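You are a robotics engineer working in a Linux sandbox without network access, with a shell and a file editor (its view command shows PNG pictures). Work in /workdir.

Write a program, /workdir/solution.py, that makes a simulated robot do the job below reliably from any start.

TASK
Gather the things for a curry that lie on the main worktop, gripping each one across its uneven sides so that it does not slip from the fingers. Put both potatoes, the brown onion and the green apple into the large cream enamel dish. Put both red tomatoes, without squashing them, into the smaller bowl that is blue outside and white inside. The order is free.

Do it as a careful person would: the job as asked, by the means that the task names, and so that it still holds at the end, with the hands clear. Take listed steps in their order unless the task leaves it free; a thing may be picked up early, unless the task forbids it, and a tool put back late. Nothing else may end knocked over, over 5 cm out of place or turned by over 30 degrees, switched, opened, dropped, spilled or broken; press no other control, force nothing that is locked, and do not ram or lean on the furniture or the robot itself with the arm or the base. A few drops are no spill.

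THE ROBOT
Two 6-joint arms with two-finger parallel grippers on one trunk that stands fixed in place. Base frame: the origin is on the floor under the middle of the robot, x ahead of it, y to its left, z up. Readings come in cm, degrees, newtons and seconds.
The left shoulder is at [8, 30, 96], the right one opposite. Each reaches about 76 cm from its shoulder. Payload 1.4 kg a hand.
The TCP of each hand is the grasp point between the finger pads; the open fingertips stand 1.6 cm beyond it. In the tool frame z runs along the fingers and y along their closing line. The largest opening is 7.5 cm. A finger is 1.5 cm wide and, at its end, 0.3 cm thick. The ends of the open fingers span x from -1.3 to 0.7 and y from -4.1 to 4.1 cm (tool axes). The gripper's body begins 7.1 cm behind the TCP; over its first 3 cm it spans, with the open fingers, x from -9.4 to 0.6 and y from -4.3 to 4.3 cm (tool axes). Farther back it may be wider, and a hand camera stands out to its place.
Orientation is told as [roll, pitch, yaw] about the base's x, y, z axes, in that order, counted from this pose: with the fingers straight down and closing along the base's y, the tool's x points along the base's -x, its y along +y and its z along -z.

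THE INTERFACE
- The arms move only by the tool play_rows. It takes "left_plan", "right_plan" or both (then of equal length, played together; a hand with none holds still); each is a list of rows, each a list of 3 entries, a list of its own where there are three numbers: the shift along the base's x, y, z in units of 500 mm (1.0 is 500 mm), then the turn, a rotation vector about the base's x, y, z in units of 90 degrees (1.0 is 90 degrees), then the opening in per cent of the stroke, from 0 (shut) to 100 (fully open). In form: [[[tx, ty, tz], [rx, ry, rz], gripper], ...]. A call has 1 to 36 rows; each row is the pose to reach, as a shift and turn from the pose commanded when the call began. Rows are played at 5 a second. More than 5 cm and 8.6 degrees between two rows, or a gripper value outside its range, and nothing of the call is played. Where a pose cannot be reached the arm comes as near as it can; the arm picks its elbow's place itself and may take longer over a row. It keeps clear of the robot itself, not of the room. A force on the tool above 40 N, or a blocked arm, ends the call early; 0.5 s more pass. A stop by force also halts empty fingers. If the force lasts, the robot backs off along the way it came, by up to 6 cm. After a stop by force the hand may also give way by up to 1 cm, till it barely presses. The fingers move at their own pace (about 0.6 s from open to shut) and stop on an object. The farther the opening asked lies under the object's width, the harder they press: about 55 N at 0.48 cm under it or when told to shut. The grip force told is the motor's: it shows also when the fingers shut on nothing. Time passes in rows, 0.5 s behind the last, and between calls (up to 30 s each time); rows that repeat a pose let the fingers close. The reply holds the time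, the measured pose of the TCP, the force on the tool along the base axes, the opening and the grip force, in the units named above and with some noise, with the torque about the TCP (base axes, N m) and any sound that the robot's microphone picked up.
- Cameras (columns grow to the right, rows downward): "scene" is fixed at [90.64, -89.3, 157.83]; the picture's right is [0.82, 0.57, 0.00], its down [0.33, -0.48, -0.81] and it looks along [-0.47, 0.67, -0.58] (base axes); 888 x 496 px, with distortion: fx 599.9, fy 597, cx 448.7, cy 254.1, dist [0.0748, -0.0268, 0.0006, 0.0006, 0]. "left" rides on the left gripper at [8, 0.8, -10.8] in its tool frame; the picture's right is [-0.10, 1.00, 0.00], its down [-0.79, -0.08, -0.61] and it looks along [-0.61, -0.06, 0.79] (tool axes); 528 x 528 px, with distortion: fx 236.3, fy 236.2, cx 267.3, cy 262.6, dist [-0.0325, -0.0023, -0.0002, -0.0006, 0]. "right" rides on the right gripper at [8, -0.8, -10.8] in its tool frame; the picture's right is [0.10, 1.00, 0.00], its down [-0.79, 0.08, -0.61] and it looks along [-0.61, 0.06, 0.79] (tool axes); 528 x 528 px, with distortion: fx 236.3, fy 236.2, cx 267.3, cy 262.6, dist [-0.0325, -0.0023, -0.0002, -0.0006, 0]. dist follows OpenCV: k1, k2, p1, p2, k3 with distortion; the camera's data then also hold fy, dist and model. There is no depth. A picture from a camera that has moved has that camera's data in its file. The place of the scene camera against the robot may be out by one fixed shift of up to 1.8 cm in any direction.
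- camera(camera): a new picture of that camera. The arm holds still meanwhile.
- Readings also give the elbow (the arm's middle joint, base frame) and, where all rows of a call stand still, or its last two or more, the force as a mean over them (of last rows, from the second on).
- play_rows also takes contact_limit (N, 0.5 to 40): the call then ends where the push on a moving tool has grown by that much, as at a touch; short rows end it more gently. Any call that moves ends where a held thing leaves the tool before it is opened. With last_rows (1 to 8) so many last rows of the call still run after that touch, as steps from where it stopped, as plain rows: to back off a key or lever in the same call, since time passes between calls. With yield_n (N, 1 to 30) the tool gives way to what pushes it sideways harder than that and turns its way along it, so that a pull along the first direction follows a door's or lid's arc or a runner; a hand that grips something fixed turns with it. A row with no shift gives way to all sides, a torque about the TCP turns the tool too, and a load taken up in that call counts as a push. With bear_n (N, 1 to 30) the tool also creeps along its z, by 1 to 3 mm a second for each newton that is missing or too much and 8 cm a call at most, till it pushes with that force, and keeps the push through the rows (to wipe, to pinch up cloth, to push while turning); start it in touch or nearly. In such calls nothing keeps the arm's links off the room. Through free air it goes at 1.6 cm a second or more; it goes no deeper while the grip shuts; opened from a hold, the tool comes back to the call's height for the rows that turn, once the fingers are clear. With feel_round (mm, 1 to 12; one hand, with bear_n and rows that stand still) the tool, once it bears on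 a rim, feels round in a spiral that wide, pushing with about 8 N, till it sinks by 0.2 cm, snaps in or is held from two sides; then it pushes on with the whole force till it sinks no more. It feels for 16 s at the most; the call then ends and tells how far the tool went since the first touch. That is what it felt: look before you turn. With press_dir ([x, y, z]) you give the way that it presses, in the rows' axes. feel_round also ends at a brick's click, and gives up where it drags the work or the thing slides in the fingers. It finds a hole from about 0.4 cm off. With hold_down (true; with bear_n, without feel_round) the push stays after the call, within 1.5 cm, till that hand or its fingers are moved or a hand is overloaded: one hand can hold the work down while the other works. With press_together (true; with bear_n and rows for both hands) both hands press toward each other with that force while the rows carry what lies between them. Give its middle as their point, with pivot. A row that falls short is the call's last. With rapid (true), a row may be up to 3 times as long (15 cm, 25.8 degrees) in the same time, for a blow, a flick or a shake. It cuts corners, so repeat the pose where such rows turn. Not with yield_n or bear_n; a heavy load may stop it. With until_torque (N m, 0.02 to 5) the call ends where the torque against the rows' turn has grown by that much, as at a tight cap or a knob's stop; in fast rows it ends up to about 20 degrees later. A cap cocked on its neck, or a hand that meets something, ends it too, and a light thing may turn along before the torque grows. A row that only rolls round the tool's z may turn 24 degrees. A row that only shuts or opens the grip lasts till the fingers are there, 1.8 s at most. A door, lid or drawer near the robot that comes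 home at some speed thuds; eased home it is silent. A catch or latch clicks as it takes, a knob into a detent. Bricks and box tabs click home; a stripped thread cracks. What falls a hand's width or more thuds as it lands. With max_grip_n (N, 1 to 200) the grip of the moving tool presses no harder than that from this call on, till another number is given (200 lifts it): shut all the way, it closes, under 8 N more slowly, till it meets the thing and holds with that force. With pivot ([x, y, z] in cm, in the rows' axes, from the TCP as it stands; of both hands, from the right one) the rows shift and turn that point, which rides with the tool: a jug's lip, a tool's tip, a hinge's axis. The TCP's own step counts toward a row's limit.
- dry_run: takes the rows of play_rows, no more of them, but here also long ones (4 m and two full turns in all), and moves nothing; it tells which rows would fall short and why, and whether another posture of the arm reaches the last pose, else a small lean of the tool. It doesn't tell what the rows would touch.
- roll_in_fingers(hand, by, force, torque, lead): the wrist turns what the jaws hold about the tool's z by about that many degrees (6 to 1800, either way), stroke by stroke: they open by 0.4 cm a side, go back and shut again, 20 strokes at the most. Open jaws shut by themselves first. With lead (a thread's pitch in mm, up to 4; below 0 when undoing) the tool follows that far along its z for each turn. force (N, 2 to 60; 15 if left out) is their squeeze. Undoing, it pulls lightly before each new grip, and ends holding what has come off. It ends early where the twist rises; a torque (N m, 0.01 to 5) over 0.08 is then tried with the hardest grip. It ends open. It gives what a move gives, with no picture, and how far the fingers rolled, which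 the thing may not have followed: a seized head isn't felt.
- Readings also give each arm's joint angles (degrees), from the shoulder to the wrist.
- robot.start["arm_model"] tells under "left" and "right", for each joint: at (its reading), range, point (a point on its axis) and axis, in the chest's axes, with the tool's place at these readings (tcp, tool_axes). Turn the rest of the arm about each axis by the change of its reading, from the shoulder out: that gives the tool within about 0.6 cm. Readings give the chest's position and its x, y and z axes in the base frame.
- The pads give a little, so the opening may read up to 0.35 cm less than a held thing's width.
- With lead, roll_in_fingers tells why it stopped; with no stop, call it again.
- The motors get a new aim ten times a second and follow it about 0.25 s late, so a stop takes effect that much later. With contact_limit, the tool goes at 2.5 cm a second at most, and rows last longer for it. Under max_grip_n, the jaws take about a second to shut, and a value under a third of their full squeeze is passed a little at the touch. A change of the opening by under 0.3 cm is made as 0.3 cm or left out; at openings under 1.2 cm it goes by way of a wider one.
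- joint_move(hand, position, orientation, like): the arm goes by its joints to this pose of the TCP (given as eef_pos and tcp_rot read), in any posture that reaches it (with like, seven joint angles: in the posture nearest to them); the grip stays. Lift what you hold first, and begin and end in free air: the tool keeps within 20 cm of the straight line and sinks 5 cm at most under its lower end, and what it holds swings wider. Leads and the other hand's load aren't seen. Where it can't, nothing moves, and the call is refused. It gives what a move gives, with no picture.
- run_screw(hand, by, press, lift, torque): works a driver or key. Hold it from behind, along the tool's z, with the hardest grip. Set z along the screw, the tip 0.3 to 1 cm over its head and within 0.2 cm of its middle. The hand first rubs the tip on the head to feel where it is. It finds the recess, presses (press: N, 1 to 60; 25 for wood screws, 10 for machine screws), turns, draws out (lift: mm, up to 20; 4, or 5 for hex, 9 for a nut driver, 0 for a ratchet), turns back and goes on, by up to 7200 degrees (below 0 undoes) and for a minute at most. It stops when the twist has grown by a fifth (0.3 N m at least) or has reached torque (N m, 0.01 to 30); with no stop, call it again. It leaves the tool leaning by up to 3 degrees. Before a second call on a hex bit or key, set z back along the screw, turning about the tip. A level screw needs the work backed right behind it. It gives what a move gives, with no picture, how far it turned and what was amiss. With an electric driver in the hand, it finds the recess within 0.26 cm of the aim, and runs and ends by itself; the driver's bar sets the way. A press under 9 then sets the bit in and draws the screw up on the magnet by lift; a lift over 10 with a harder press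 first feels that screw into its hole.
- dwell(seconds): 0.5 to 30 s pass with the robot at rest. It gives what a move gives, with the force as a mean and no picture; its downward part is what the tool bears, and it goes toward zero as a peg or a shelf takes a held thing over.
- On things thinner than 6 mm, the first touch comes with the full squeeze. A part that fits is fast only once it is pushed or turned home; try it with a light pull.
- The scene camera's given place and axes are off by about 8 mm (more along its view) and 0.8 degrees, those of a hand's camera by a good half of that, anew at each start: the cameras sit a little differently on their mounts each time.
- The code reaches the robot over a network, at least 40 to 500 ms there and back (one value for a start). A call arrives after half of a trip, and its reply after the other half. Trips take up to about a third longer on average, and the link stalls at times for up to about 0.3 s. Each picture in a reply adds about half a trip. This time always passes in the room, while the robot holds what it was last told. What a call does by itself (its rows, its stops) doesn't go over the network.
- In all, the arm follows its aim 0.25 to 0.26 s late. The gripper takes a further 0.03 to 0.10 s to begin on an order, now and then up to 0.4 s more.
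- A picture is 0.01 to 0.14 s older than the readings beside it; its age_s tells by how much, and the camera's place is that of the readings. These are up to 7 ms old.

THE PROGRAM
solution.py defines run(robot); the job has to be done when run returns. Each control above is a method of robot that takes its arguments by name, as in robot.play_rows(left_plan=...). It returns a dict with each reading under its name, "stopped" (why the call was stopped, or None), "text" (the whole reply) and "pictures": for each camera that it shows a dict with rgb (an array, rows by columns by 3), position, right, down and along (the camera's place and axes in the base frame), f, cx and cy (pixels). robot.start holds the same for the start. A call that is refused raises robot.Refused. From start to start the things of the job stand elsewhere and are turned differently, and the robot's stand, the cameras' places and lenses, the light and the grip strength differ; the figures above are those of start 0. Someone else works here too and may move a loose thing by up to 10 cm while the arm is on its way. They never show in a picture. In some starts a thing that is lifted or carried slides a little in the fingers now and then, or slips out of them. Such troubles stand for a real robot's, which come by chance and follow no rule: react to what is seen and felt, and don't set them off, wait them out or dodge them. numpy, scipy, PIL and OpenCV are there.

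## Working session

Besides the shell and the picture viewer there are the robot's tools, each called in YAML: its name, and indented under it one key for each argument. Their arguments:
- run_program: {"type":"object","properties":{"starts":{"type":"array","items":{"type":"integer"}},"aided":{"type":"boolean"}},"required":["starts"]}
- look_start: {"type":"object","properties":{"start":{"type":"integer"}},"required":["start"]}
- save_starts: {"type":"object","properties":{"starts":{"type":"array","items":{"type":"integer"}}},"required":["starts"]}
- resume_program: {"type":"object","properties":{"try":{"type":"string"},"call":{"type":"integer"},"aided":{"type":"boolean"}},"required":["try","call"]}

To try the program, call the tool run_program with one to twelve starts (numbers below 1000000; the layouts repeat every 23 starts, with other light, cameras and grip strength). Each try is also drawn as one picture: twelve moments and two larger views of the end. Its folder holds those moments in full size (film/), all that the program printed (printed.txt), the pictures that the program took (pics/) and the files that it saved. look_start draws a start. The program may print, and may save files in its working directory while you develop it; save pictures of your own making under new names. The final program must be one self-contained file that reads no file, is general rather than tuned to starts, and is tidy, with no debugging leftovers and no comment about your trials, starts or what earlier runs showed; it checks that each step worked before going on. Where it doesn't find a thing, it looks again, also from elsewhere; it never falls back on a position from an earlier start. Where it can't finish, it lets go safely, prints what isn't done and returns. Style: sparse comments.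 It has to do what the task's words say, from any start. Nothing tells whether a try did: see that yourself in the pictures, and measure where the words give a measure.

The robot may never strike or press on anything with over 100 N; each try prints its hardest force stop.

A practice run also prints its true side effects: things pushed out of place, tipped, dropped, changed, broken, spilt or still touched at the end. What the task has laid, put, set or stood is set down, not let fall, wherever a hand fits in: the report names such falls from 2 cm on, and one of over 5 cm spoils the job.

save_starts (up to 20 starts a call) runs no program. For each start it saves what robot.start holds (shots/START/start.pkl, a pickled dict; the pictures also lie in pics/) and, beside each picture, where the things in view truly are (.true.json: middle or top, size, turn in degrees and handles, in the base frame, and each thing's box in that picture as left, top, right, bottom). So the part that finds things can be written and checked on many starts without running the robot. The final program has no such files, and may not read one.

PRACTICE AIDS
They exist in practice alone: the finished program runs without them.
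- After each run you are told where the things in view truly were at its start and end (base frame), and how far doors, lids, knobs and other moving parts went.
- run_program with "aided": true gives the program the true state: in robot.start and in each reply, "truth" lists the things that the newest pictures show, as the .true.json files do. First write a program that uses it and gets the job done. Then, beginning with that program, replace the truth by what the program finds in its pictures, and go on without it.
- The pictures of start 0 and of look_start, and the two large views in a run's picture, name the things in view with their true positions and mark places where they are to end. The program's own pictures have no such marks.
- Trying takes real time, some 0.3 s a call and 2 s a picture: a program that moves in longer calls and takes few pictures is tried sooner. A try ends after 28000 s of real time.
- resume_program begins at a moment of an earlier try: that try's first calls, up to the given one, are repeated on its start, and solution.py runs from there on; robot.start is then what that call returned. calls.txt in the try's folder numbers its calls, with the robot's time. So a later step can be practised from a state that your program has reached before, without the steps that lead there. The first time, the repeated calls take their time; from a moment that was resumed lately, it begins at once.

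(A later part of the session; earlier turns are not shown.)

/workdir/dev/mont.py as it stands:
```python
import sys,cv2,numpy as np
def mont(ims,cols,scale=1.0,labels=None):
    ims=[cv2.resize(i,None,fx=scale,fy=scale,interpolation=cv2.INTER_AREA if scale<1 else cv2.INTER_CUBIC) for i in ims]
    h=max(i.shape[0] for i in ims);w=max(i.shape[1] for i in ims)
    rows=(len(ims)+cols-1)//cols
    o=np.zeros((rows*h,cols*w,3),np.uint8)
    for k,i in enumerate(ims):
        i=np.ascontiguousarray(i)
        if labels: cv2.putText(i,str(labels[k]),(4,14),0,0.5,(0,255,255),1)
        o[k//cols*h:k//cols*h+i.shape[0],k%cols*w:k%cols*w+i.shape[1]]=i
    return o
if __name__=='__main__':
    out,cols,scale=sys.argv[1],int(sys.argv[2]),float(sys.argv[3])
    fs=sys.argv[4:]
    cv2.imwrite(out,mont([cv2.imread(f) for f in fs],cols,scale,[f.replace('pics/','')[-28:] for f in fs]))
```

View /workdir/pics/m1.png

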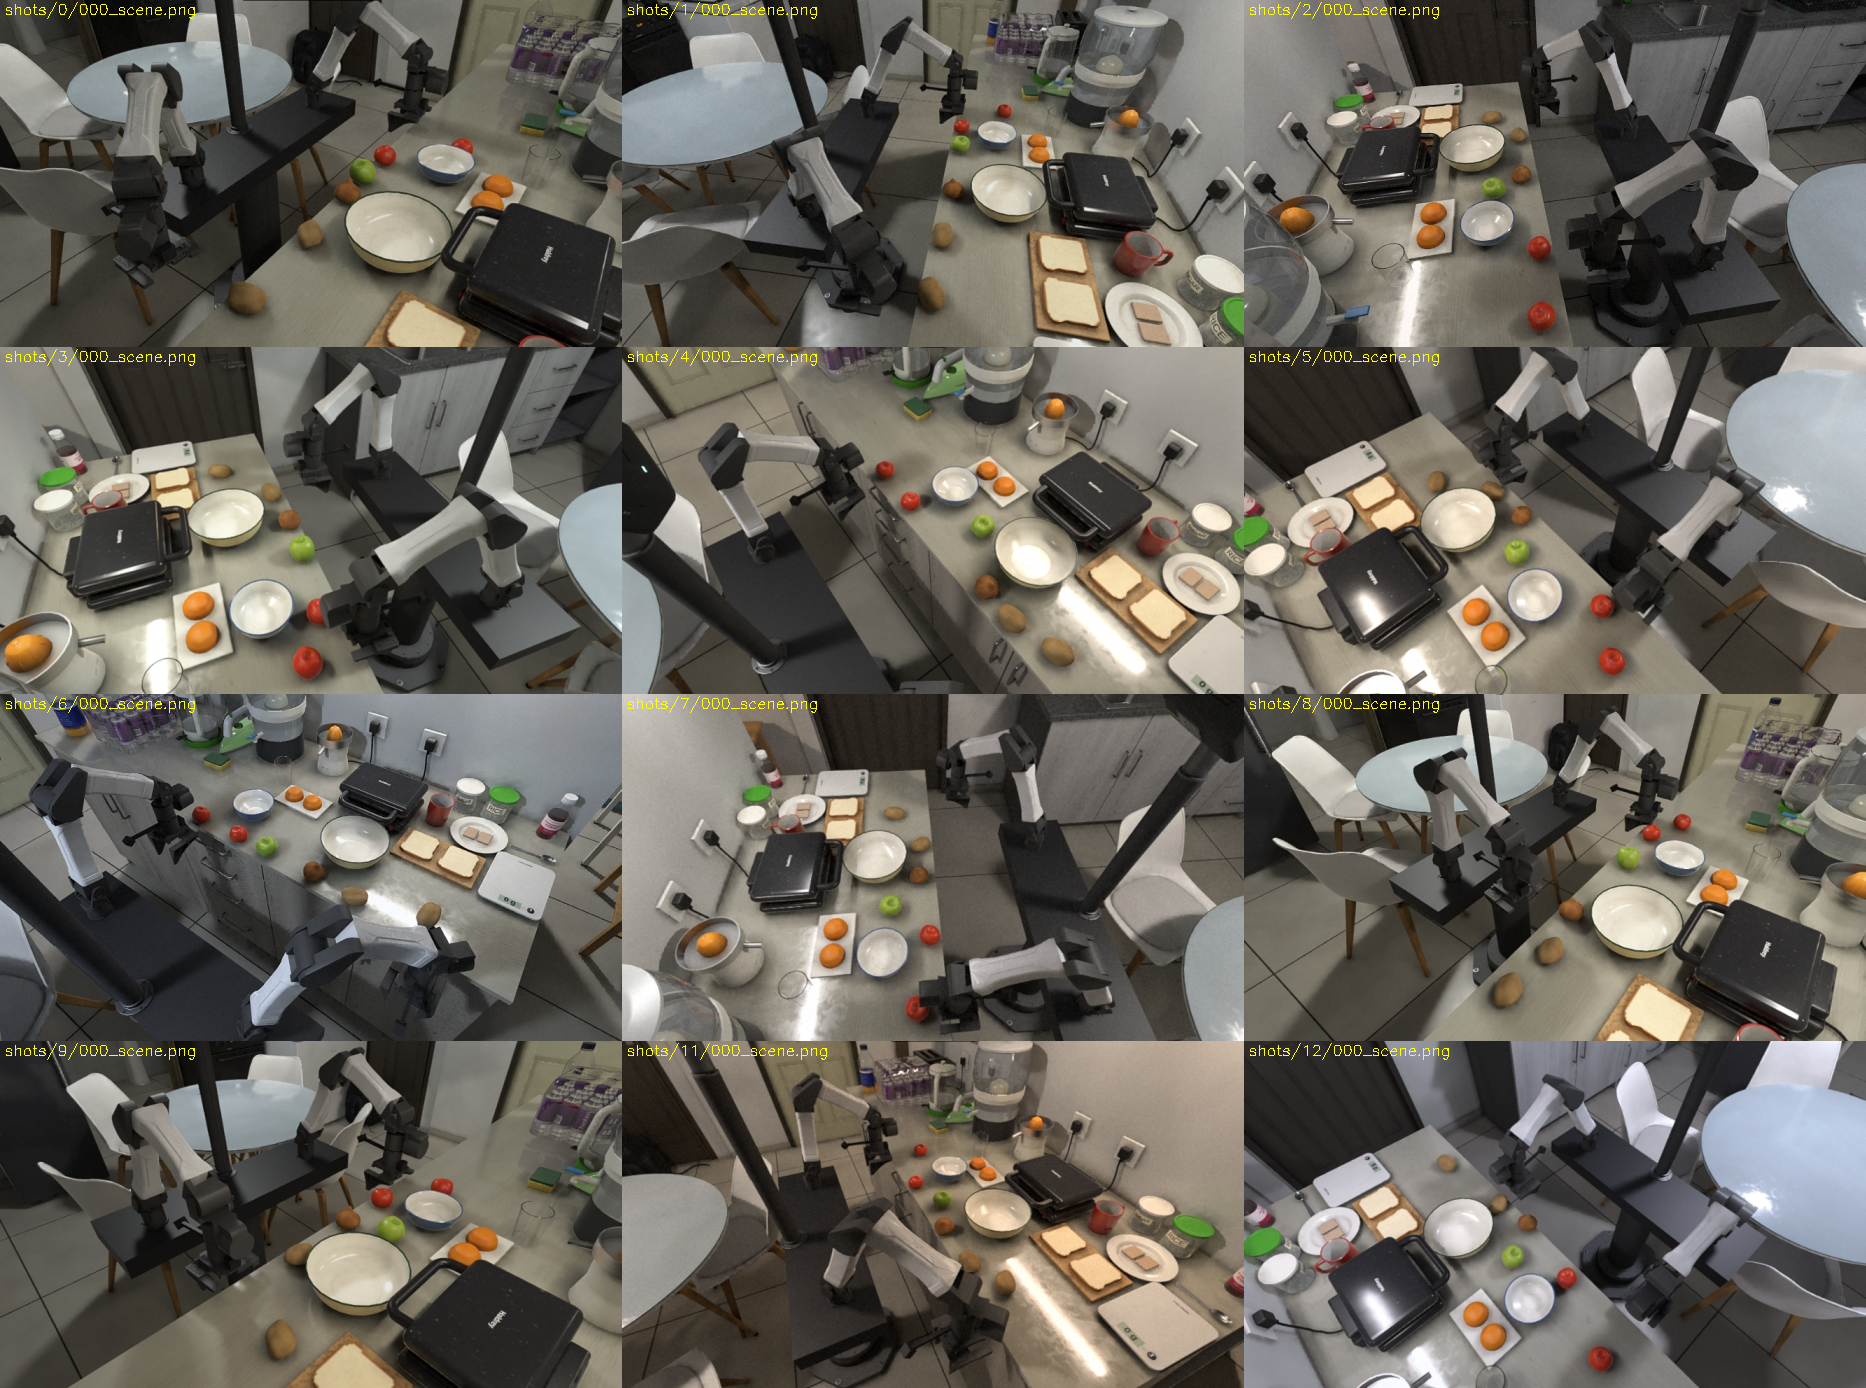

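View /workdir/pics/m2.png

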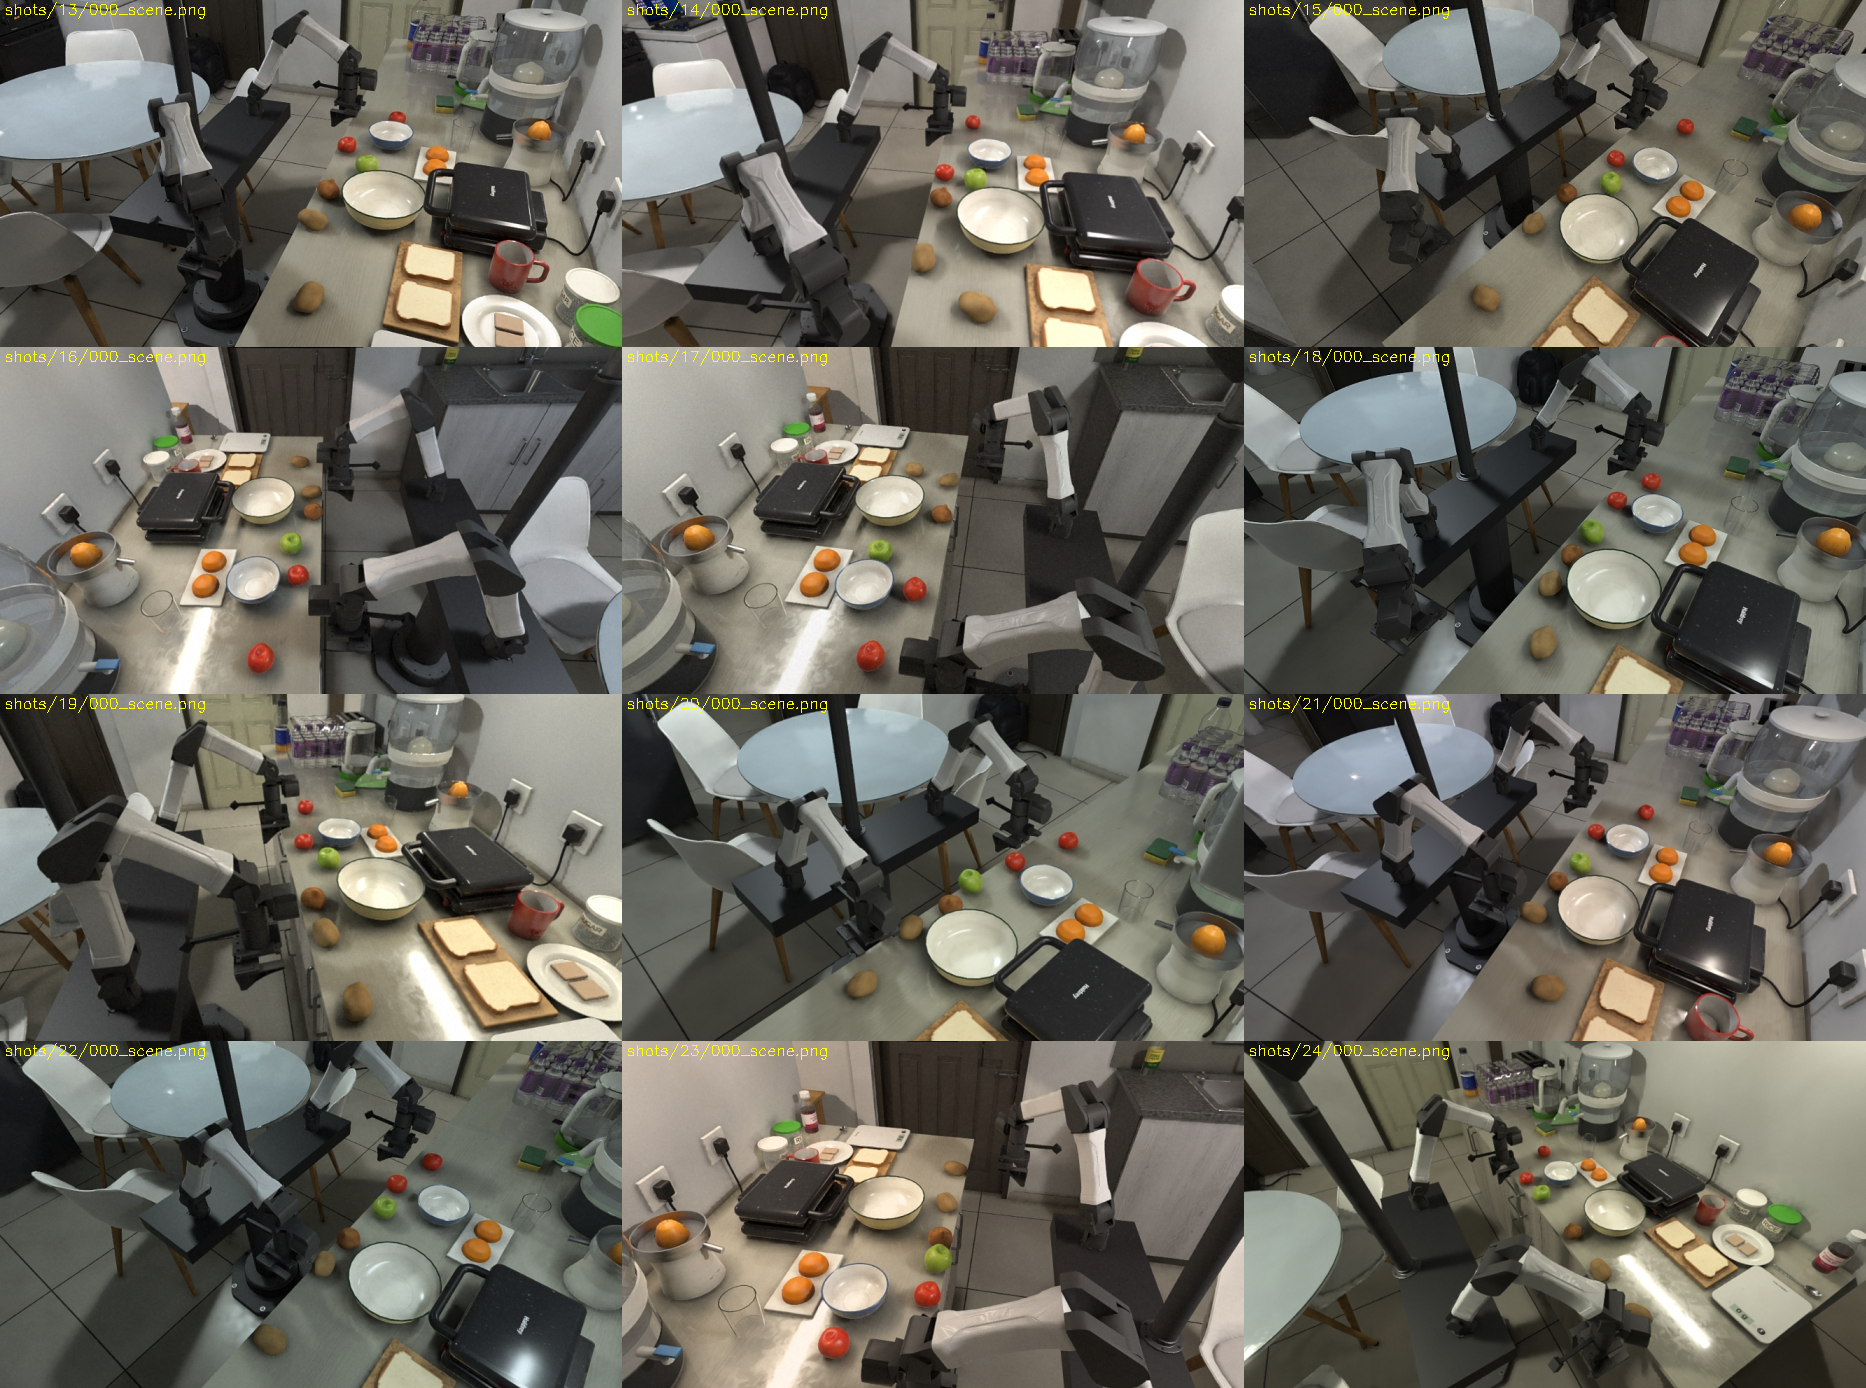

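```bash
cd /workdir; python3 - <<'E'
import json,pickle,numpy as np
for nm in ['potato','onion','apple','tomato','enamel dish','porridge bowl']:
  print(nm)
  for i in [0,1,2,3,4,5,6,7,8,9,11,12,23,24]:
    t=json.load(open(f'shots/{i}/pics/000_scene.true.json'))
    print('  ',i,[{k:v for k,v in x.items() if k not in('name','box','corners')} .values() for x in t['things'] if x['name']==nm].__repr__().replace('dict_values',''))
names=set()
for i in range(40):
    if i in(10,33): continue
    for c in ['scene','left','right']:
        for x in json.load(open(f'shots/{i}/pics/000_{c}.true.json'))['things']:
            if x['name'] not in names:
                names.add(x['name']); print(i,x)
E
```

```text
potato
   0 [([[49.9, -34.2, 91.8], [8.2, 6.0, 5.0], -64.0, 25, [87.6, 96.1]]), ([[50.2, -55.0, 91.8], [8.2, 6.0, 5.0], -7.0, 25, [87.6, 96.1]])]
   1 [([[49.2, -37.2, 91.8], [8.2, 6.0, 5.0], 84.0, 25, [87.6, 96.1]]), ([[49.2, -54.4, 91.8], [8.2, 6.0, 5.0], 119.0, 25, [87.6, 96.1]])]
   2 [([[50.1, -30.6, 91.8], [8.2, 6.0, 5.0], 94.0, 25, [87.6, 96.1]]), ([[59.6, -44.8, 91.8], [8.2, 6.0, 5.0], 160.0, 25, [87.6, 96.1]])]
   3 [([[50.3, -27.5, 91.8], [8.2, 6.0, 5.0], -77.0, 25, [87.6, 96.1]]), ([[64.5, -46.1, 91.8], [8.2, 6.0, 5.0], -14.0, 25, [87.6, 96.1]])]
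   4 [([[50.1, -30.6, 91.8], [8.2, 6.0, 5.0], 94.0, 25, [87.6, 96.1]]), ([[53.5, -43.3, 91.8], [8.2, 6.0, 5.0], 107.0, 25, [87.6, 96.1]])]
   5 [([[51.3, -26.6, 91.8], [8.2, 6.0, 5.0], -80.0, 25, [87.6, 96.1]]), ([[63.1, -42.3, 91.8], [8.2, 6.0, 5.0], -144.0, 25, [87.6, 96.1]])]
   6 [([[50.2, -31.0, 91.8], [8.2, 6.0, 5.0], -82.0, 25, [87.6, 96.1]]), ([[56.8, -51.4, 91.8], [8.2, 6.0, 5.0], -12.0, 25, [87.6, 96.1]])]
   7 [([[50.7, -28.9, 91.8], [8.2, 6.0, 5.0], -166.0, 25, [87.6, 96.1]]), ([[60.2, -46.8, 91.8], [8.2, 6.0, 5.0], -5.0, 25, [87.6, 96.1]])]
   8 [([[53.6, -38.6, 91.8], [8.2, 6.0, 5.0], -84.0, 25, [87.6, 96.1]]), ([[52.6, -52.2, 91.8], [8.2, 6.0, 5.0], -73.0, 25, [87.6, 96.1]])]
   9 [([[50.6, -13.6, 91.8], [8.2, 6.0, 5.0], -93.0, 25, [87.6, 96.1]]), ([[65.7, -31.7, 91.8], [8.2, 6.0, 5.0], -40.0, 25, [87.6, 96.1]])]
   11 [([[44.5, -38.3, 91.8], [8.2, 6.0, 5.0], 86.0, 25, [87.6, 96.1]]), ([[50.4, -49.0, 91.8], [8.2, 6.0, 5.0], -131.0, 25, [87.6, 96.1]])]
   12 [([[55.2, -28.1, 91.8], [8.2, 6.0, 5.0], -164.0, 25, [87.6, 96.1]]), ([[58.1, -57.0, 91.8], [8.2, 6.0, 5.0], -85.0, 25, [87.6, 96.1]])]
   23 [([[49.9, -34.2, 91.8], [8.2, 6.0, 5.0], -64.0, 25, [87.6, 96.1]]), ([[50.2, -55.0, 91.8], [8.2, 6.0, 5.0], -7.0, 25, [87.6, 96.1]])]
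   24 [([[49.2, -37.2, 91.8], [8.2, 6.0, 5.0], 84.0, 25, [87.6, 96.1]]), ([[49.2, -54.4, 91.8], [8.2, 6.0, 5.0], 119.0, 25, [87.6, 96.1]])]
onion
   0 [([[49.0, -16.6, 92.8], [6.8, 6.8, 6.6], -9.0, 22, [88.1, 97.6]])]
   1 [([[50.1, -18.8, 92.8], [6.8, 6.8, 6.6], -13.0, 22, [88.1, 97.6]])]
   2 [([[51.8, -7.6, 92.8], [6.8, 6.8, 6.6], -91.0, 22, [88.1, 97.6]])]
   3 [([[48.8, -11.5, 92.8], [6.8, 6.8, 6.6], -14.0, 22, [88.1, 97.6]])]
   4 [([[50.6, -20.5, 92.8], [6.8, 6.8, 6.6], -179.0, 22, [88.1, 97.6]])]
   5 [([[50.6, -12.4, 92.8], [6.8, 6.8, 6.6], -178.0, 22, [88.1, 97.6]])]
   6 [([[50.9, -16.1, 92.8], [6.8, 6.8, 6.6], -179.0, 22, [88.1, 97.6]])]
   7 [([[52.1, -14.2, 92.8], [6.8, 6.8, 6.6], -85.0, 22, [88.1, 97.6]])]
   8 [([[50.1, -24.6, 92.8], [6.8, 6.8, 6.6], -2.0, 22, [88.1, 97.6]])]
   9 [([[50.0, 5.0, 92.8], [6.8, 6.8, 6.6], 1.0, 22, [88.1, 97.6]])]
   11 [([[43.5, -21.6, 92.8], [6.8, 6.8, 6.6], 94.0, 22, [88.1, 97.6]])]
   12 [([[52.3, -14.9, 92.8], [6.8, 6.8, 6.6], 89.0, 22, [88.1, 97.6]])]
   23 [([[49.0, -16.6, 92.8], [6.8, 6.8, 6.6], -9.0, 22, [88.1, 97.6]])]
   24 [([[50.1, -18.8, 92.8], [6.8, 6.8, 6.6], -13.0, 22, [88.1, 97.6]])]
apple
   0 [([[48.1, -7.8, 92.8], [7.0, 7.0, 6.6], 90.0, 18, [88.2, 97.4]])]
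   1 [([[49.9, 4.5, 92.8], [7.0, 7.0, 6.6], 179.0, 18, [88.2, 97.4]])]
   2 [([[60.6, -2.0, 92.8], [7.0, 7.0, 6.6], -72.0, 18, [88.2, 97.4]])]
   3 [([[49.4, 1.6, 92.8], [7.0, 7.0, 6.6], 169.0, 18, [88.2, 97.4]])]
   4 [([[62.4, -4.6, 92.8], [7.0, 7.0, 6.6], 98.0, 18, [88.2, 97.4]])]
   5 [([[59.8, -2.3, 92.8], [7.0, 7.0, 6.6], 117.0, 18, [88.2, 97.4]])]
   6 [([[50.4, 2.3, 92.8], [7.0, 7.0, 6.6], 81.0, 18, [88.2, 97.4]])]
   7 [([[61.6, -2.3, 92.8], [7.0, 7.0, 6.6], 29.0, 18, [88.2, 97.4]])]
   8 [([[51.6, 4.0, 92.8], [7.0, 7.0, 6.6], -4.0, 18, [88.2, 97.4]])]
   9 [([[61.2, 8.4, 92.8], [7.0, 7.0, 6.6], -64.0, 18, [88.2, 97.4]])]
   11 [([[49.1, -9.0, 92.8], [7.0, 7.0, 6.6], 119.0, 18, [88.2, 97.4]])]
   12 [([[64.6, -7.7, 92.8], [7.0, 7.0, 6.6], 42.0, 18, [88.2, 97.4]])]
   23 [([[48.1, -7.8, 92.8], [7.0, 7.0, 6.6], 90.0, 18, [88.2, 97.4]])]
   24 [([[49.9, 4.5, 92.8], [7.0, 7.0, 6.6], 179.0, 18, [88.2, 97.4]])]
tomato
   0 [([[48.7, 3.7, 92.4], 94.9]), ([[65.0, 19.7, 92.4], 94.9])]
   1 [([[49.2, 17.3, 92.4], 94.9]), ([[66.1, 32.6, 92.4], 94.9])]
   2 [([[50.0, 22.3, 92.4], 94.9]), ([[51.9, 40.3, 92.4], 94.9])]
   3 [([[51.8, 21.4, 92.4], 94.9]), ([[58.6, 31.7, 92.4], 94.9])]
   4 [([[50.5, 16.6, 92.4], 94.9]), ([[51.1, 32.9, 92.4], 94.9])]
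   5 [([[52.6, 25.3, 92.4], 94.9]), ([[60.6, 36.5, 92.4], 94.9])]
   6 [([[49.7, 14.6, 92.4], 94.9]), ([[49.5, 32.2, 92.4], 94.9])]
   7 [([[49.6, 8.7, 92.4], 94.9]), ([[54.3, 29.3, 92.4], 94.9])]
   8 [([[51.1, 22.2, 92.4], 94.9]), ([[56.6, 35.5, 92.4], 94.9])]
   9 [([[50.1, 19.4, 92.4], 94.9]), ([[59.3, 36.2, 92.4], 94.9])]
   11 [([[44.1, 5.8, 92.4], 94.9]), ([[55.2, 28.5, 92.4], 94.9])]
   12 [([[56.6, 9.0, 92.4], 94.9]), ([[65.6, 31.7, 92.4], 94.9])]
   23 [([[48.7, 3.7, 92.4], 94.9]), ([[65.0, 19.7, 92.4], 94.9])]
   24 [([[49.2, 17.3, 92.4], 94.9]), ([[66.1, 32.6, 92.4], 94.9])]
enamel dish
   0 [([[66.4, -26.0, 93.8], [22.0, 21.4, 7.6], 90.0, 0, [90.0, 97.6]])]
   1 [([[66.4, -21.0, 93.8], [22.0, 21.4, 7.6], 90.0, 0, [90.0, 97.6]])]
   2 [([[66.4, -21.0, 93.8], [22.0, 21.4, 7.6], 90.0, 0, [90.0, 97.6]])]
   3 [([[66.4, -16.0, 93.8], [22.0, 21.4, 7.6], 90.0, 0, [90.0, 97.6]])]
   4 [([[66.4, -21.0, 93.8], [22.0, 21.4, 7.6], 90.0, 0, [90.0, 97.6]])]
   5 [([[66.4, -21.0, 93.8], [22.0, 21.4, 7.6], 90.0, 0, [90.0, 97.6]])]
   6 [([[66.4, -21.0, 93.8], [22.0, 21.4, 7.6], 90.0, 0, [90.0, 97.6]])]
   7 [([[66.4, -21.0, 93.8], [22.0, 21.4, 7.6], 90.0, 0, [90.0, 97.6]])]
   8 [([[66.4, -21.0, 93.8], [22.0, 21.4, 7.6], 90.0, 0, [90.0, 97.6]])]
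   9 [([[66.4, -11.0, 93.8], [22.0, 21.4, 7.6], 90.0, 0, [90.0, 97.6]])]
   11 [([[61.4, -26.0, 93.8], [22.0, 21.4, 7.6], 90.0, 0, [90.0, 97.6]])]
   12 [([[71.4, -26.0, 93.8], [22.0, 21.4, 7.6], 90.0, 0, [90.0, 97.6]])]
   23 [([[66.4, -26.0, 93.8], [22.0, 21.4, 7.6], 90.0, 0, [90.0, 97.6]])]
   24 [([[66.4, -21.0, 93.8], [22.0, 21.4, 7.6], 90.0, 0, [90.0, 97.6]])]
porridge bowl
   0 [([[64.5, 7.0, 92.9], [14.8, 14.4, 5.7], 90.0, 0, [90.0, 95.7]])]
   1 [([[62.9, 11.4, 92.9], [14.8, 14.4, 5.7], -88.0, 0, [90.0, 95.7]])]
   2 [([[62.7, 12.6, 92.9], [14.8, 14.4, 5.7], 177.0, 0, [90.0, 95.7]])]
   3 [([[64.5, 17.0, 92.9], [14.8, 14.4, 5.7], 90.0, 0, [90.0, 95.7]])]
   4 [([[64.5, 12.0, 92.9], [14.8, 14.4, 5.7], 90.0, 0, [90.0, 95.7]])]
   5 [([[64.5, 12.0, 92.9], [14.8, 14.4, 5.7], 90.0, 0, [90.0, 95.7]])]
   6 [([[63.2, 19.1, 92.9], [14.8, 14.4, 5.7], 0.0, 0, [90.0, 95.7]])]
   7 [([[63.4, 14.1, 92.9], [14.8, 14.4, 5.7], 179.0, 0, [90.0, 95.7]])]
   8 [([[64.5, 12.0, 92.9], [14.8, 14.4, 5.7], 90.0, 0, [90.0, 95.7]])]
   9 [([[64.5, 22.0, 92.9], [14.8, 14.4, 5.7], 90.0, 0, [90.0, 95.7]])]
   11 [([[59.5, 7.0, 92.9], [14.8, 14.4, 5.7], 90.0, 0, [90.0, 95.7]])]
   12 [([[69.5, 7.0, 92.9], [14.8, 14.4, 5.7], 90.0, 0, [90.0, 95.7]])]
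   23 [([[64.5, 7.0, 92.9], [14.8, 14.4, 5.7], 90.0, 0, [90.0, 95.7]])]
   24 [([[62.9, 11.4, 92.9], [14.8, 14.4, 5.7], -88.0, 0, [90.0, 95.7]])]
0 {'name': 'potato', 'centre': [49.9, -34.2, 91.8], 'size': [8.2, 6.0, 5.0], 'yaw': -64.0, 'tilt': 25, 'foot_top_z': [87.6, 96.1], 'box': [424, 314, 462, 354]}
0 {'name': 'enamel dish', 'centre': [66.4, -26.0, 93.8], 'size': [22.0, 21.4, 7.6], 'yaw': 90.0, 'tilt': 0, 'foot_top_z': [90.0, 97.6], 'box': [492, 273, 647, 391]}
0 {'name': 'onion', 'centre': [49.0, -16.6, 92.8], 'size': [6.8, 6.8, 6.6], 'yaw': -9.0, 'tilt': 22, 'foot_top_z': [88.1, 97.6], 'box': [477, 254, 516, 291]}
0 {'name': 'apple', 'centre': [48.1, -7.8, 92.8], 'size': [7.0, 7.0, 6.6], 'yaw': 90.0, 'tilt': 18, 'foot_top_z': [88.2, 97.4], 'box': [499, 227, 537, 265]}
0 {'name': 'tomato', 'centre': [48.7, 3.7, 92.4], 'corners': [[46.0, 2.3, 92.6], [50.2, 1.0, 92.0], [51.4, 5.1, 92.1], [47.1, 6.4, 92.7]], 'top_z': 94.9, 'box': [534, 207, 566, 238]}
0 {'name': 'porridge bowl', 'centre': [64.5, 7.0, 92.9], 'size': [14.8, 14.4, 5.7], 'yaw': 90.0, 'tilt': 0, 'foot_top_z': [90.0, 95.7], 'box': [596, 205, 679, 261]}
0 {'name': 'worktop top drawer', 'centre': [74.7, 24.2, 78.8], 'handles': [[45.8, 24.2, 81.0]], 'moves': 'slides', 'axis': [-1.0, 0.0, 0.0], 'now': 0.0, 'shut_open': [0.0, 54.0]}
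0 {'name': 'sponge', 'centre': [78.0, 48.0, 91.6], 'corners': [[74.6, 52.2, 90.3], [75.4, 43.3, 90.3], [81.4, 43.8, 91.7], [80.6, 52.7, 92.9]], 'top_z': 93.2, 'box': [742, 161, 784, 196]}
0 {'name': 'worktop third drawer', 'centre': [74.7, 24.2, 64.8], 'handles': [[45.8, 24.2, 67.0]], 'moves': 'slides', 'axis': [-1.0, 0.0, 0.0], 'now': 0.0, 'shut_open': [0.0, 54.0]}
0 {'name': 'orange half', 'centre': [78.5, 7.5, 93.0], 'size': [7.4, 7.4, 3.6], 'yaw': 90.0, 'tilt': 0, 'foot_top_z': [91.2, 94.8], 'box': [688, 249, 733, 283]}
1 {'name': 'plate cupboard right door', 'centre': [49.8, -55.5, 49.2], 'handles': [[45.8, -39.3, 72.2]], 'moves': 'turns', 'axis': [0.0, 0.0, 1.0], 'pivot': [49.1, -75.5, 0.0], 'now': 0.0, 'shut_open': [0.0, 100.0]}
1 {'name': 'plastic board', 'centre': [78.5, 8.2, 90.6], 'size': [20.0, 11.5, 1.2], 'yaw': 90.0, 'tilt': 0, 'foot_top_z': [90.0, 91.2], 'box': [569, 192, 621, 244]}
5 {'name': 'slice of bread', 'centre': [80.6, -38.2, 92.1], 'corners': [[76.0, -33.1, 92.4], [75.7, -42.9, 92.1], [85.9, -42.5, 92.5], [85.7, -33.6, 92.4]], 'top_z': 92.7, 'box': [180, 217, 246, 265]}
5 {'name': 'plate cupboard left door', 'centre': [49.8, -15.1, 49.2], 'handles': [[45.8, -31.3, 72.2]], 'moves': 'turns', 'axis': [0.0, 0.0, -1.0], 'pivot': [49.1, 4.9, 0.0], 'now': 0.0, 'shut_open': [0.0, 100.0]}
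5 {'name': 'sandwich press switch', 'centre': [82.7, -26.5, 92.5], 'handles': [[82.4, -26.5, 91.9]], 'moves': 'turns', 'axis': [0.0, -1.0, 0.0], 'pivot': [82.8, -26.5, 92.5], 'now': -7.0, 'shut_open': [-7.0, 7.0], 'box': [224, 279, 234, 288]}
5 {'name': 'bread board', 'centre': [80.5, -44.5, 90.7], 'size': [27.0, 15.0, 1.4], 'yaw': 90.0, 'tilt': 0, 'foot_top_z': [90.0, 91.4], 'box': [144, 178, 254, 276]}
```

```bash
cd /workdir; python3 - <<'E'
import json,pickle,numpy as np,cv2,sys
sys.path.insert(0,'dev')
from mont import mont
from scipy.spatial.transform import Rotation as Ro
R0=np.diag([-1.,1,-1])
for i in range(0,12):
    if i in(10,33): continue
    s=pickle.load(open(f'shots/{i}/start.pkl','rb'))
    for h in ['left','right']:
        p=s['pictures'][h]
        R=Ro.from_euler('xyz',s[h+'_tcp_rot'],degrees=True).as_matrix()@R0
        print(i,h,np.round(R.T@(p['position']-s[h+'_eef_pos']),2),np.round(R.T@p['along'],3),np.round(R.T@p['right'],3),p['f'],p['fy'],p['cx'],p['cy'],p['dist'],p['rgb'].shape,s[h+'_width'])
ims=[]
for i in [0,2,3,5,8,9,17,20]:
    t=json.load(open(f'shots/{i}/pics/000_scene.true.json'));im=cv2.imread(f'shots/{i}/pics/000_scene.png')
    im=cv2.copyMakeBorder(im,40,40,40,40,0)
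    for nm in ['potato','onion','apple','tomato']:
        for x in t['things']:
            if x['name']==nm:
                b=x['box'];u=(b[0]+b[2])//2+40;v=(b[1]+b[3])//2+40
                ims.append(im[v-35:v+35,u-35:u+35])
cv2.imwrite('pics/m3.png',mont(ims,12,2.2))
E
python3 dev/mont.py pics/m4.png 4 0.8 shots/{1,2,3,4}/pics/000_left.png shots/{1,2,3,4}/pics/000_right.png
```

```text
0 left [  8.04   0.84 -10.69] [-0.609 -0.06   0.791] [-0.097  0.995  0.001] 236.3 236.2 267.3 262.6 [-0.0325 -0.0023 -0.0002 -0.0006  0.    ] (528, 528, 3) 7.49
0 right [  7.94  -0.74 -10.89] [-0.609  0.06   0.791] [ 0.097  0.995 -0.   ] 236.3 236.2 267.3 262.6 [-0.0325 -0.0023 -0.0002 -0.0006  0.    ] (528, 528, 3) 7.49
1 left [  8.04   0.86 -10.66] [-0.609 -0.061  0.791] [-0.096  0.995  0.002] 236.3 236.2 267.3 262.6 [-0.0325 -0.0023 -0.0002 -0.0006  0.    ] (528, 528, 3) 7.5
1 right [  7.97  -0.73 -10.93] [-0.609  0.058  0.791] [0.098 0.995 0.003] 236.3 236.2 267.3 262.6 [-0.0325 -0.0023 -0.0002 -0.0006  0.    ] (528, 528, 3) 7.5
2 left [  8.05   0.85 -10.67] [-0.609 -0.061  0.791] [-0.097  0.995  0.002] 236.3 236.2 267.3 262.6 [-0.0325 -0.0023 -0.0002 -0.0006  0.    ] (528, 528, 3) 7.51
2 right [  7.92  -0.75 -10.89] [-0.609  0.058  0.791] [0.096 0.995 0.001] 236.3 236.2 267.3 262.6 [-0.0325 -0.0023 -0.0002 -0.0006  0.    ] (528, 528, 3) 7.51
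3 left [  8.06   0.9  -10.68] [-0.61  -0.062  0.79 ] [-0.098  0.995  0.002] 236.3 236.2 267.3 262.6 [-0.0325 -0.0023 -0.0002 -0.0006  0.    ] (528, 528, 3) 7.5
3 right [  7.96  -0.73 -10.91] [-0.61   0.058  0.791] [0.096 0.995 0.001] 236.3 236.2 267.3 262.6 [-0.0325 -0.0023 -0.0002 -0.0006  0.    ] (528, 528, 3) 7.5
4 left [  8.06   0.86 -10.69] [-0.611 -0.059  0.79 ] [-0.097  0.995  0.   ] 236.3 236.2 267.3 262.6 [-0.0325 -0.0023 -0.0002 -0.0006  0.    ] (528, 528, 3) 7.5
4 right [  7.78  -0.77 -10.65] [-0.61   0.059  0.79 ] [0.098 0.995 0.001] 236.3 236.2 267.3 262.6 [-0.0325 -0.0023 -0.0002 -0.0006  0.    ] (528, 528, 3) 7.5
5 left [  8.02   0.85 -10.7 ] [-0.609 -0.058  0.791] [-0.097  0.995 -0.001] 236.3 236.2 267.3 262.6 [-0.0325 -0.0023 -0.0002 -0.0006  0.    ] (528, 528, 3) 7.5
5 right [  7.95  -0.74 -10.88] [-0.608  0.059  0.791] [0.098 0.995 0.   ] 236.3 236.2 267.3 262.6 [-0.0325 -0.0023 -0.0002 -0.0006  0.    ] (528, 528, 3) 7.5
6 left [  8.03   0.87 -10.7 ] [-0.61  -0.061  0.79 ] [-0.098  0.995  0.001] 236.3 236.2 267.3 262.6 [-0.0325 -0.0023 -0.0002 -0.0006  0.    ] (528, 528, 3) 7.49
6 right [  7.96  -0.77 -10.91] [-0.61   0.058  0.79 ] [0.098 0.995 0.002] 236.3 236.2 267.3 262.6 [-0.0325 -0.0023 -0.0002 -0.0006  0.    ] (528, 528, 3) 7.49
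7 left [  8.05   0.84 -10.68] [-0.608 -0.061  0.791] [-0.099  0.995  0.   ] 236.3 236.2 267.3 262.6 [-0.0325 -0.0023 -0.0002 -0.0006  0.    ] (528, 528, 3) 7.49
7 right [  7.97  -0.75 -10.89] [-0.61   0.06   0.791] [0.098 0.995 0.   ] 236.3 236.2 267.3 262.6 [-0.0325 -0.0023 -0.0002 -0.0006  0.    ] (528, 528, 3) 7.49
8 left [  8.04   0.89 -10.69] [-0.61  -0.061  0.79 ] [-0.098  0.995  0.001] 236.3 236.2 267.3 262.6 [-0.0325 -0.0023 -0.0002 -0.0006  0.    ] (528, 528, 3) 7.49
8 right [  7.98  -0.75 -10.91] [-0.61   0.059  0.79 ] [0.097 0.995 0.   ] 236.3 236.2 267.3 262.6 [-0.0325 -0.0023 -0.0002 -0.0006  0.    ] (528, 528, 3) 7.49
9 left [  8.04   0.84 -10.66] [-0.609 -0.061  0.791] [-0.099  0.995  0.   ] 236.3 236.2 267.3 262.6 [-0.0325 -0.0023 -0.0002 -0.0006  0.    ] (528, 528, 3) 7.51
9 right [  7.97  -0.75 -10.89] [-0.609  0.058  0.791] [0.096 0.995 0.   ] 236.3 236.2 267.3 262.6 [-0.0325 -0.0023 -0.0002 -0.0006  0.    ] (528, 528, 3) 7.51
11 left [  8.07   0.87 -10.69] [-0.61 -0.06  0.79] [-0.097  0.995  0.001] 236.3 236.2 267.3 262.6 [-0.0325 -0.0023 -0.0002 -0.0006  0.    ] (528, 528, 3) 7.51
11 right [  7.96  -0.75 -10.91] [-0.61  0.06  0.79] [0.098 0.995 0.   ] 236.3 236.2 267.3 262.6 [-0.0325 -0.0023 -0.0002 -0.0006  0.    ] (528, 528, 3) 7.51
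```

View /workdir/pics/m3.png

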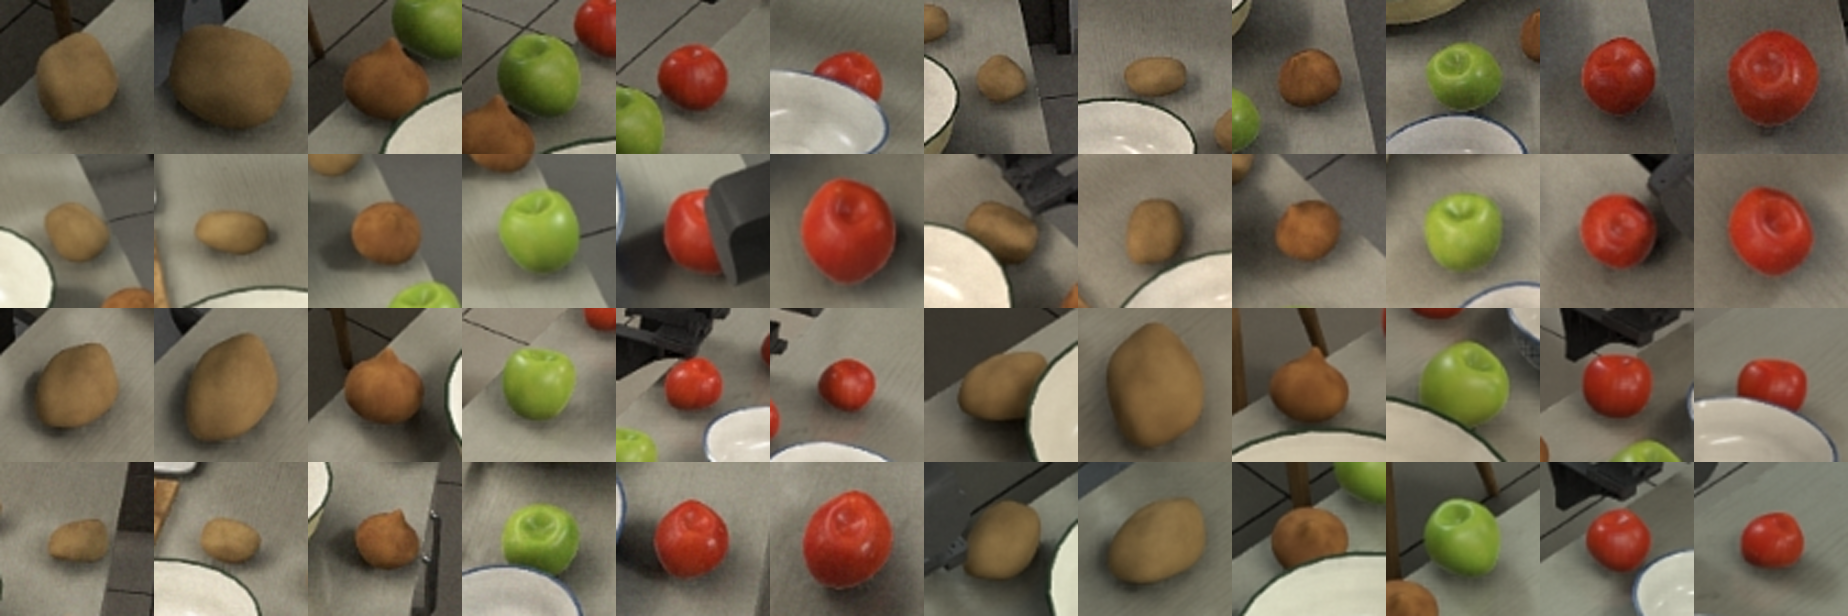

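View /workdir/pics/m4.png

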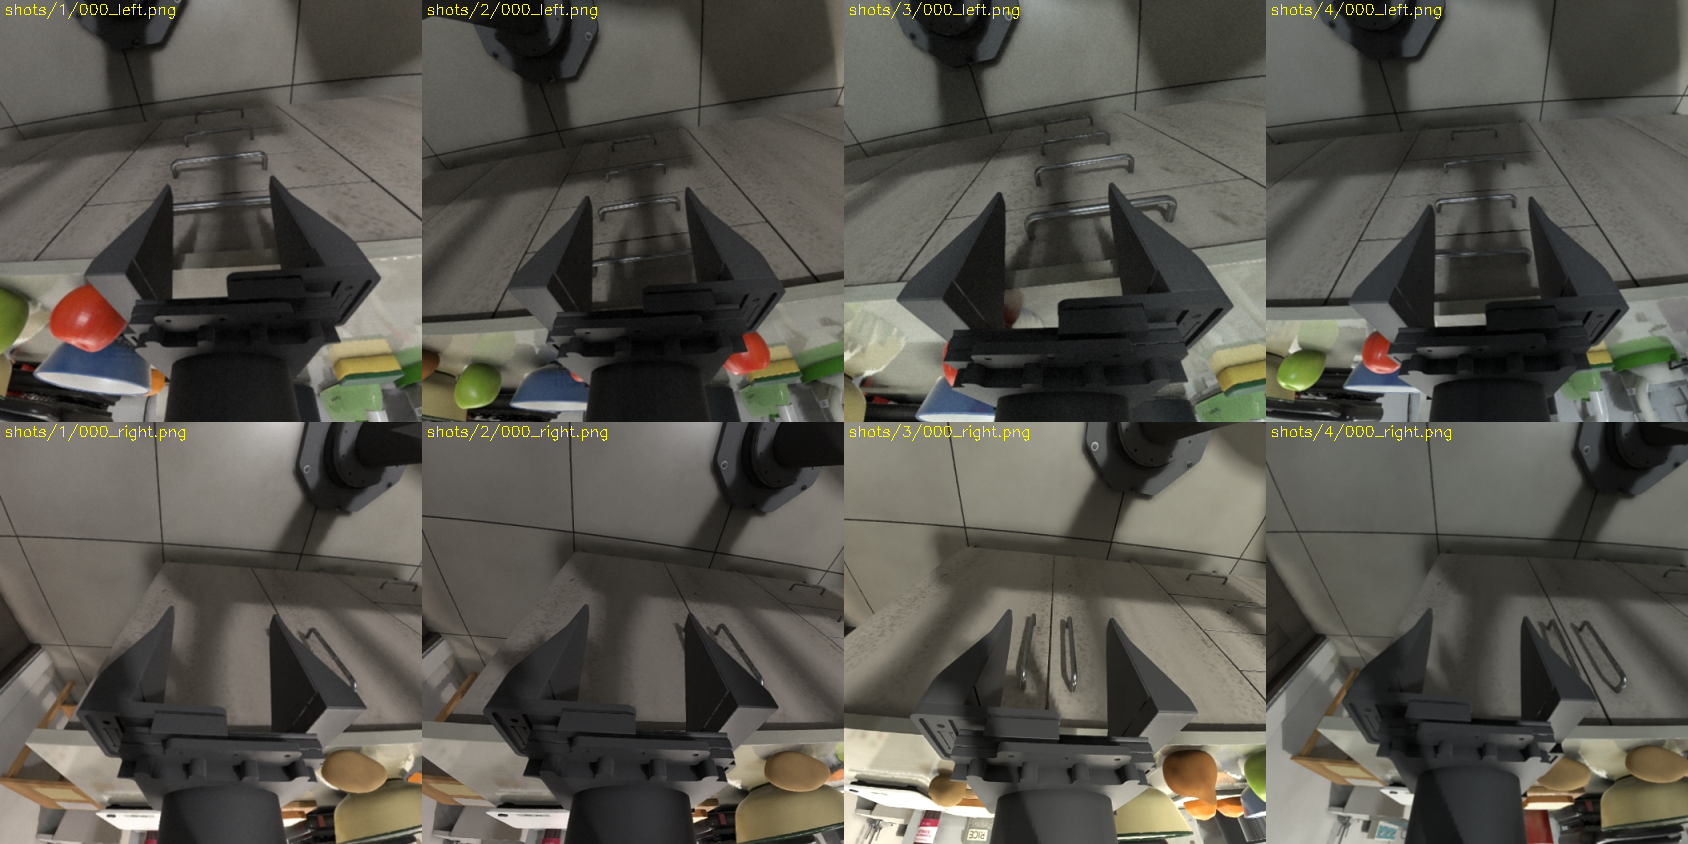

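```bash
cd /workdir; cat > dev/base.py <<'E'
import numpy as np
import cv2
from scipy.spatial.transform import Rotation as Rot

DOWN = np.diag([-1.0, 1.0, -1.0])
SIDE = {"left": 1.0, "right": -1.0}

def rot(v):
    return Rot.from_rotvec(v, degrees=True).as_matrix()

def turn_between(a, b):
    return Rot.from_matrix(b @ a.T).as_rotvec(degrees=True)

def tool_axes(heading, tilt, roll):
    return rot([0, 0, heading]) @ rot([0, -tilt, 0]) @ rot([0, 0, roll]) @ DOWN

def ik(hand, p, R):
    w = p + R @ [-4.37, 0, -16.65] - [6, 30 * SIDE[hand], 96]
    q1 = np.degrees(np.arctan2(w[1], w[0]))
    L = rot([0, 0, -q1]) @ R
    q5 = np.degrees(np.arcsin(L[1, 2]))
    t = np.arctan2(L[0, 2], -L[2, 2])
    r = np.hypot(w[0], w[1]) - 2 - 7.39 * np.sin(t)
    h = w[2] + 7.39 * np.cos(t)
    d = np.hypot(r, h)
    a, b = 26.4, 25.22
    bend = np.arccos(np.clip((d * d - a * a - b * b) / (2 * a * b), -1, 1))
    q2 = np.degrees(np.arctan2(r, h) - np.arctan2(b * np.sin(bend), a + b * np.cos(bend)))
    q3 = np.degrees(bend) + 13.76
    q4 = 180 - np.degrees(t) - q2 - q3
    q6 = np.degrees(np.arctan2(-L[1, 0], L[1, 1]))
    return np.array([q1, q2, q3, q4, q5, q6]), d

def pose_of(r, hand):
    return np.array(r[hand + "_eef_pos"], float), Rot.from_euler("xyz", r[hand + "_tcp_rot"], degrees=True).as_matrix() @ DOWN
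E
python3 - <<'E'
import sys,pickle; sys.path.insert(0,'dev')
from base import *
s=pickle.load(open('shots/0/start.pkl','rb'))
for h in SIDE: print(ik(h,*pose_of(s,h)), s[h+'_joint angles'])
for z in [93,100,105,112,118]:
  for roll in [0,45,90,110]:
    o=[]
    for r in [25,30,35,40,45,50,55,58,60,63,66,69]:
        for t in range(0,90):
            p=np.array([8+r,30,z]);R=tool_axes(0,t,roll)
            q,d=ik('left',p,R)
            if d<50.6 and abs(q[3])<84: break
        o.append(f"{r}:{t}({(R@[8,0,-10.8])[2]:.0f})")
    print(z,roll,' '.join(o))
E
```

```text
(array([-0.28216096, 26.58530249, 93.41032548, 59.90548304, -0.20055165,
       -0.3178405 ]), np.float64(39.6514827727112)) [0.3, 26.6, 0.0, 93.3, 59.9, 89.8, -0.3]
(array([-49.05239315,  25.97048023,  94.10783949,  59.31924979,
        -0.52639122,  48.85516054]), np.float64(39.44965816778206)) [-49.0, 26.0, 0.0, 94.1, 59.3, 90.5, -48.8]
93 0 25:0(11) 30:0(11) 35:0(11) 40:0(11) 45:9(9) 50:20(7) 55:31(5) 58:38(4) 60:42(3) 63:49(1) 66:56(-1) 69:65(-3)
93 45 25:0(11) 30:0(11) 35:0(11) 40:0(11) 45:6(10) 50:17(9) 55:28(7) 58:35(6) 60:39(5) 63:46(3) 66:54(2) 69:62(0)
93 90 25:0(11) 30:0(11) 35:0(11) 40:0(11) 45:1(11) 50:10(11) 55:21(10) 58:28(10) 60:32(9) 63:39(8) 66:47(7) 69:56(6)
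93 110 25:0(11) 30:0(11) 35:0(11) 40:0(11) 45:0(11) 50:7(11) 55:18(11) 58:24(11) 60:29(11) 63:36(10) 66:43(10) 69:52(9)
100 0 25:0(11) 30:0(11) 35:5(10) 40:10(9) 45:18(8) 50:28(6) 55:39(3) 58:45(2) 60:49(1) 63:55(-0) 66:62(-2) 69:71(-4)
100 45 25:0(11) 30:0(11) 35:4(10) 40:9(10) 45:15(9) 50:26(7) 55:36(5) 58:42(4) 60:46(3) 63:53(2) 66:60(1) 69:68(-1)
100 90 25:0(11) 30:0(11) 35:1(11) 40:5(11) 45:10(11) 50:18(10) 55:29(9) 58:35(9) 60:39(8) 63:46(8) 66:53(6) 69:62(5)
100 110 25:0(11) 30:0(11) 35:0(11) 40:4(11) 45:8(11) 50:15(11) 55:25(11) 58:31(11) 60:36(10) 63:42(10) 66:50(9) 69:58(8)
105 0 25:9(9) 30:11(9) 35:14(9) 40:18(8) 45:26(6) 50:35(4) 55:45(2) 58:51(1) 60:55(-0) 63:61(-2) 66:68(-3) 69:76(-5)
105 45 25:9(10) 30:10(10) 35:12(9) 40:17(9) 45:23(8) 50:33(6) 55:42(4) 58:48(3) 60:52(2) 63:58(1) 66:66(-1) 69:74(-2)
105 90 25:8(11) 30:8(11) 35:10(11) 40:13(11) 45:17(10) 50:25(10) 55:35(9) 58:41(8) 60:45(8) 63:52(7) 66:59(6) 69:67(4)
105 110 25:8(11) 30:7(11) 35:9(11) 40:11(11) 45:15(11) 50:22(11) 55:31(11) 58:37(10) 60:41(10) 63:48(9) 66:55(8) 69:63(7)
112 0 25:25(6) 30:25(6) 35:27(6) 40:30(5) 45:38(4) 50:47(2) 55:55(-0) 58:61(-2) 60:64(-2) 63:70(-4) 66:77(-5) 69:86(-7)
112 45 25:24(8) 30:24(8) 35:25(7) 40:29(7) 45:35(6) 50:44(4) 55:52(2) 58:58(1) 60:62(0) 63:68(-1) 66:75(-3) 69:84(-4)
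112 90 25:23(10) 30:22(10) 35:22(10) 40:24(10) 45:28(10) 50:37(9) 55:45(8) 58:51(7) 60:55(6) 63:61(5) 66:68(4) 69:77(2)
112 110 25:22(11) 30:21(11) 35:21(11) 40:23(11) 45:26(11) 50:33(11) 55:42(10) 58:47(9) 60:51(9) 63:57(8) 66:65(7) 69:73(6)
118 0 25:37(4) 30:37(4) 35:38(4) 40:43(2) 45:50(1) 50:57(-1) 55:65(-3) 58:70(-4) 60:74(-5) 63:80(-6) 66:87(-7) 69:89(-8)
118 45 25:36(5) 30:36(5) 35:37(5) 40:40(5) 45:47(3) 50:54(2) 55:62(0) 58:67(-1) 60:71(-2) 63:77(-3) 66:85(-5) 69:89(-5)
118 90 25:34(9) 30:33(9) 35:33(9) 40:35(9) 45:40(8) 50:47(7) 55:55(6) 58:60(5) 60:64(5) 63:71(4) 66:78(2) 69:88(0)
118 110 25:34(10) 30:31(11) 35:31(11) 40:33(11) 45:36(10) 50:43(10) 55:52(9) 58:57(8) 60:61(8) 63:67(7) 66:74(6) 69:85(4)
```

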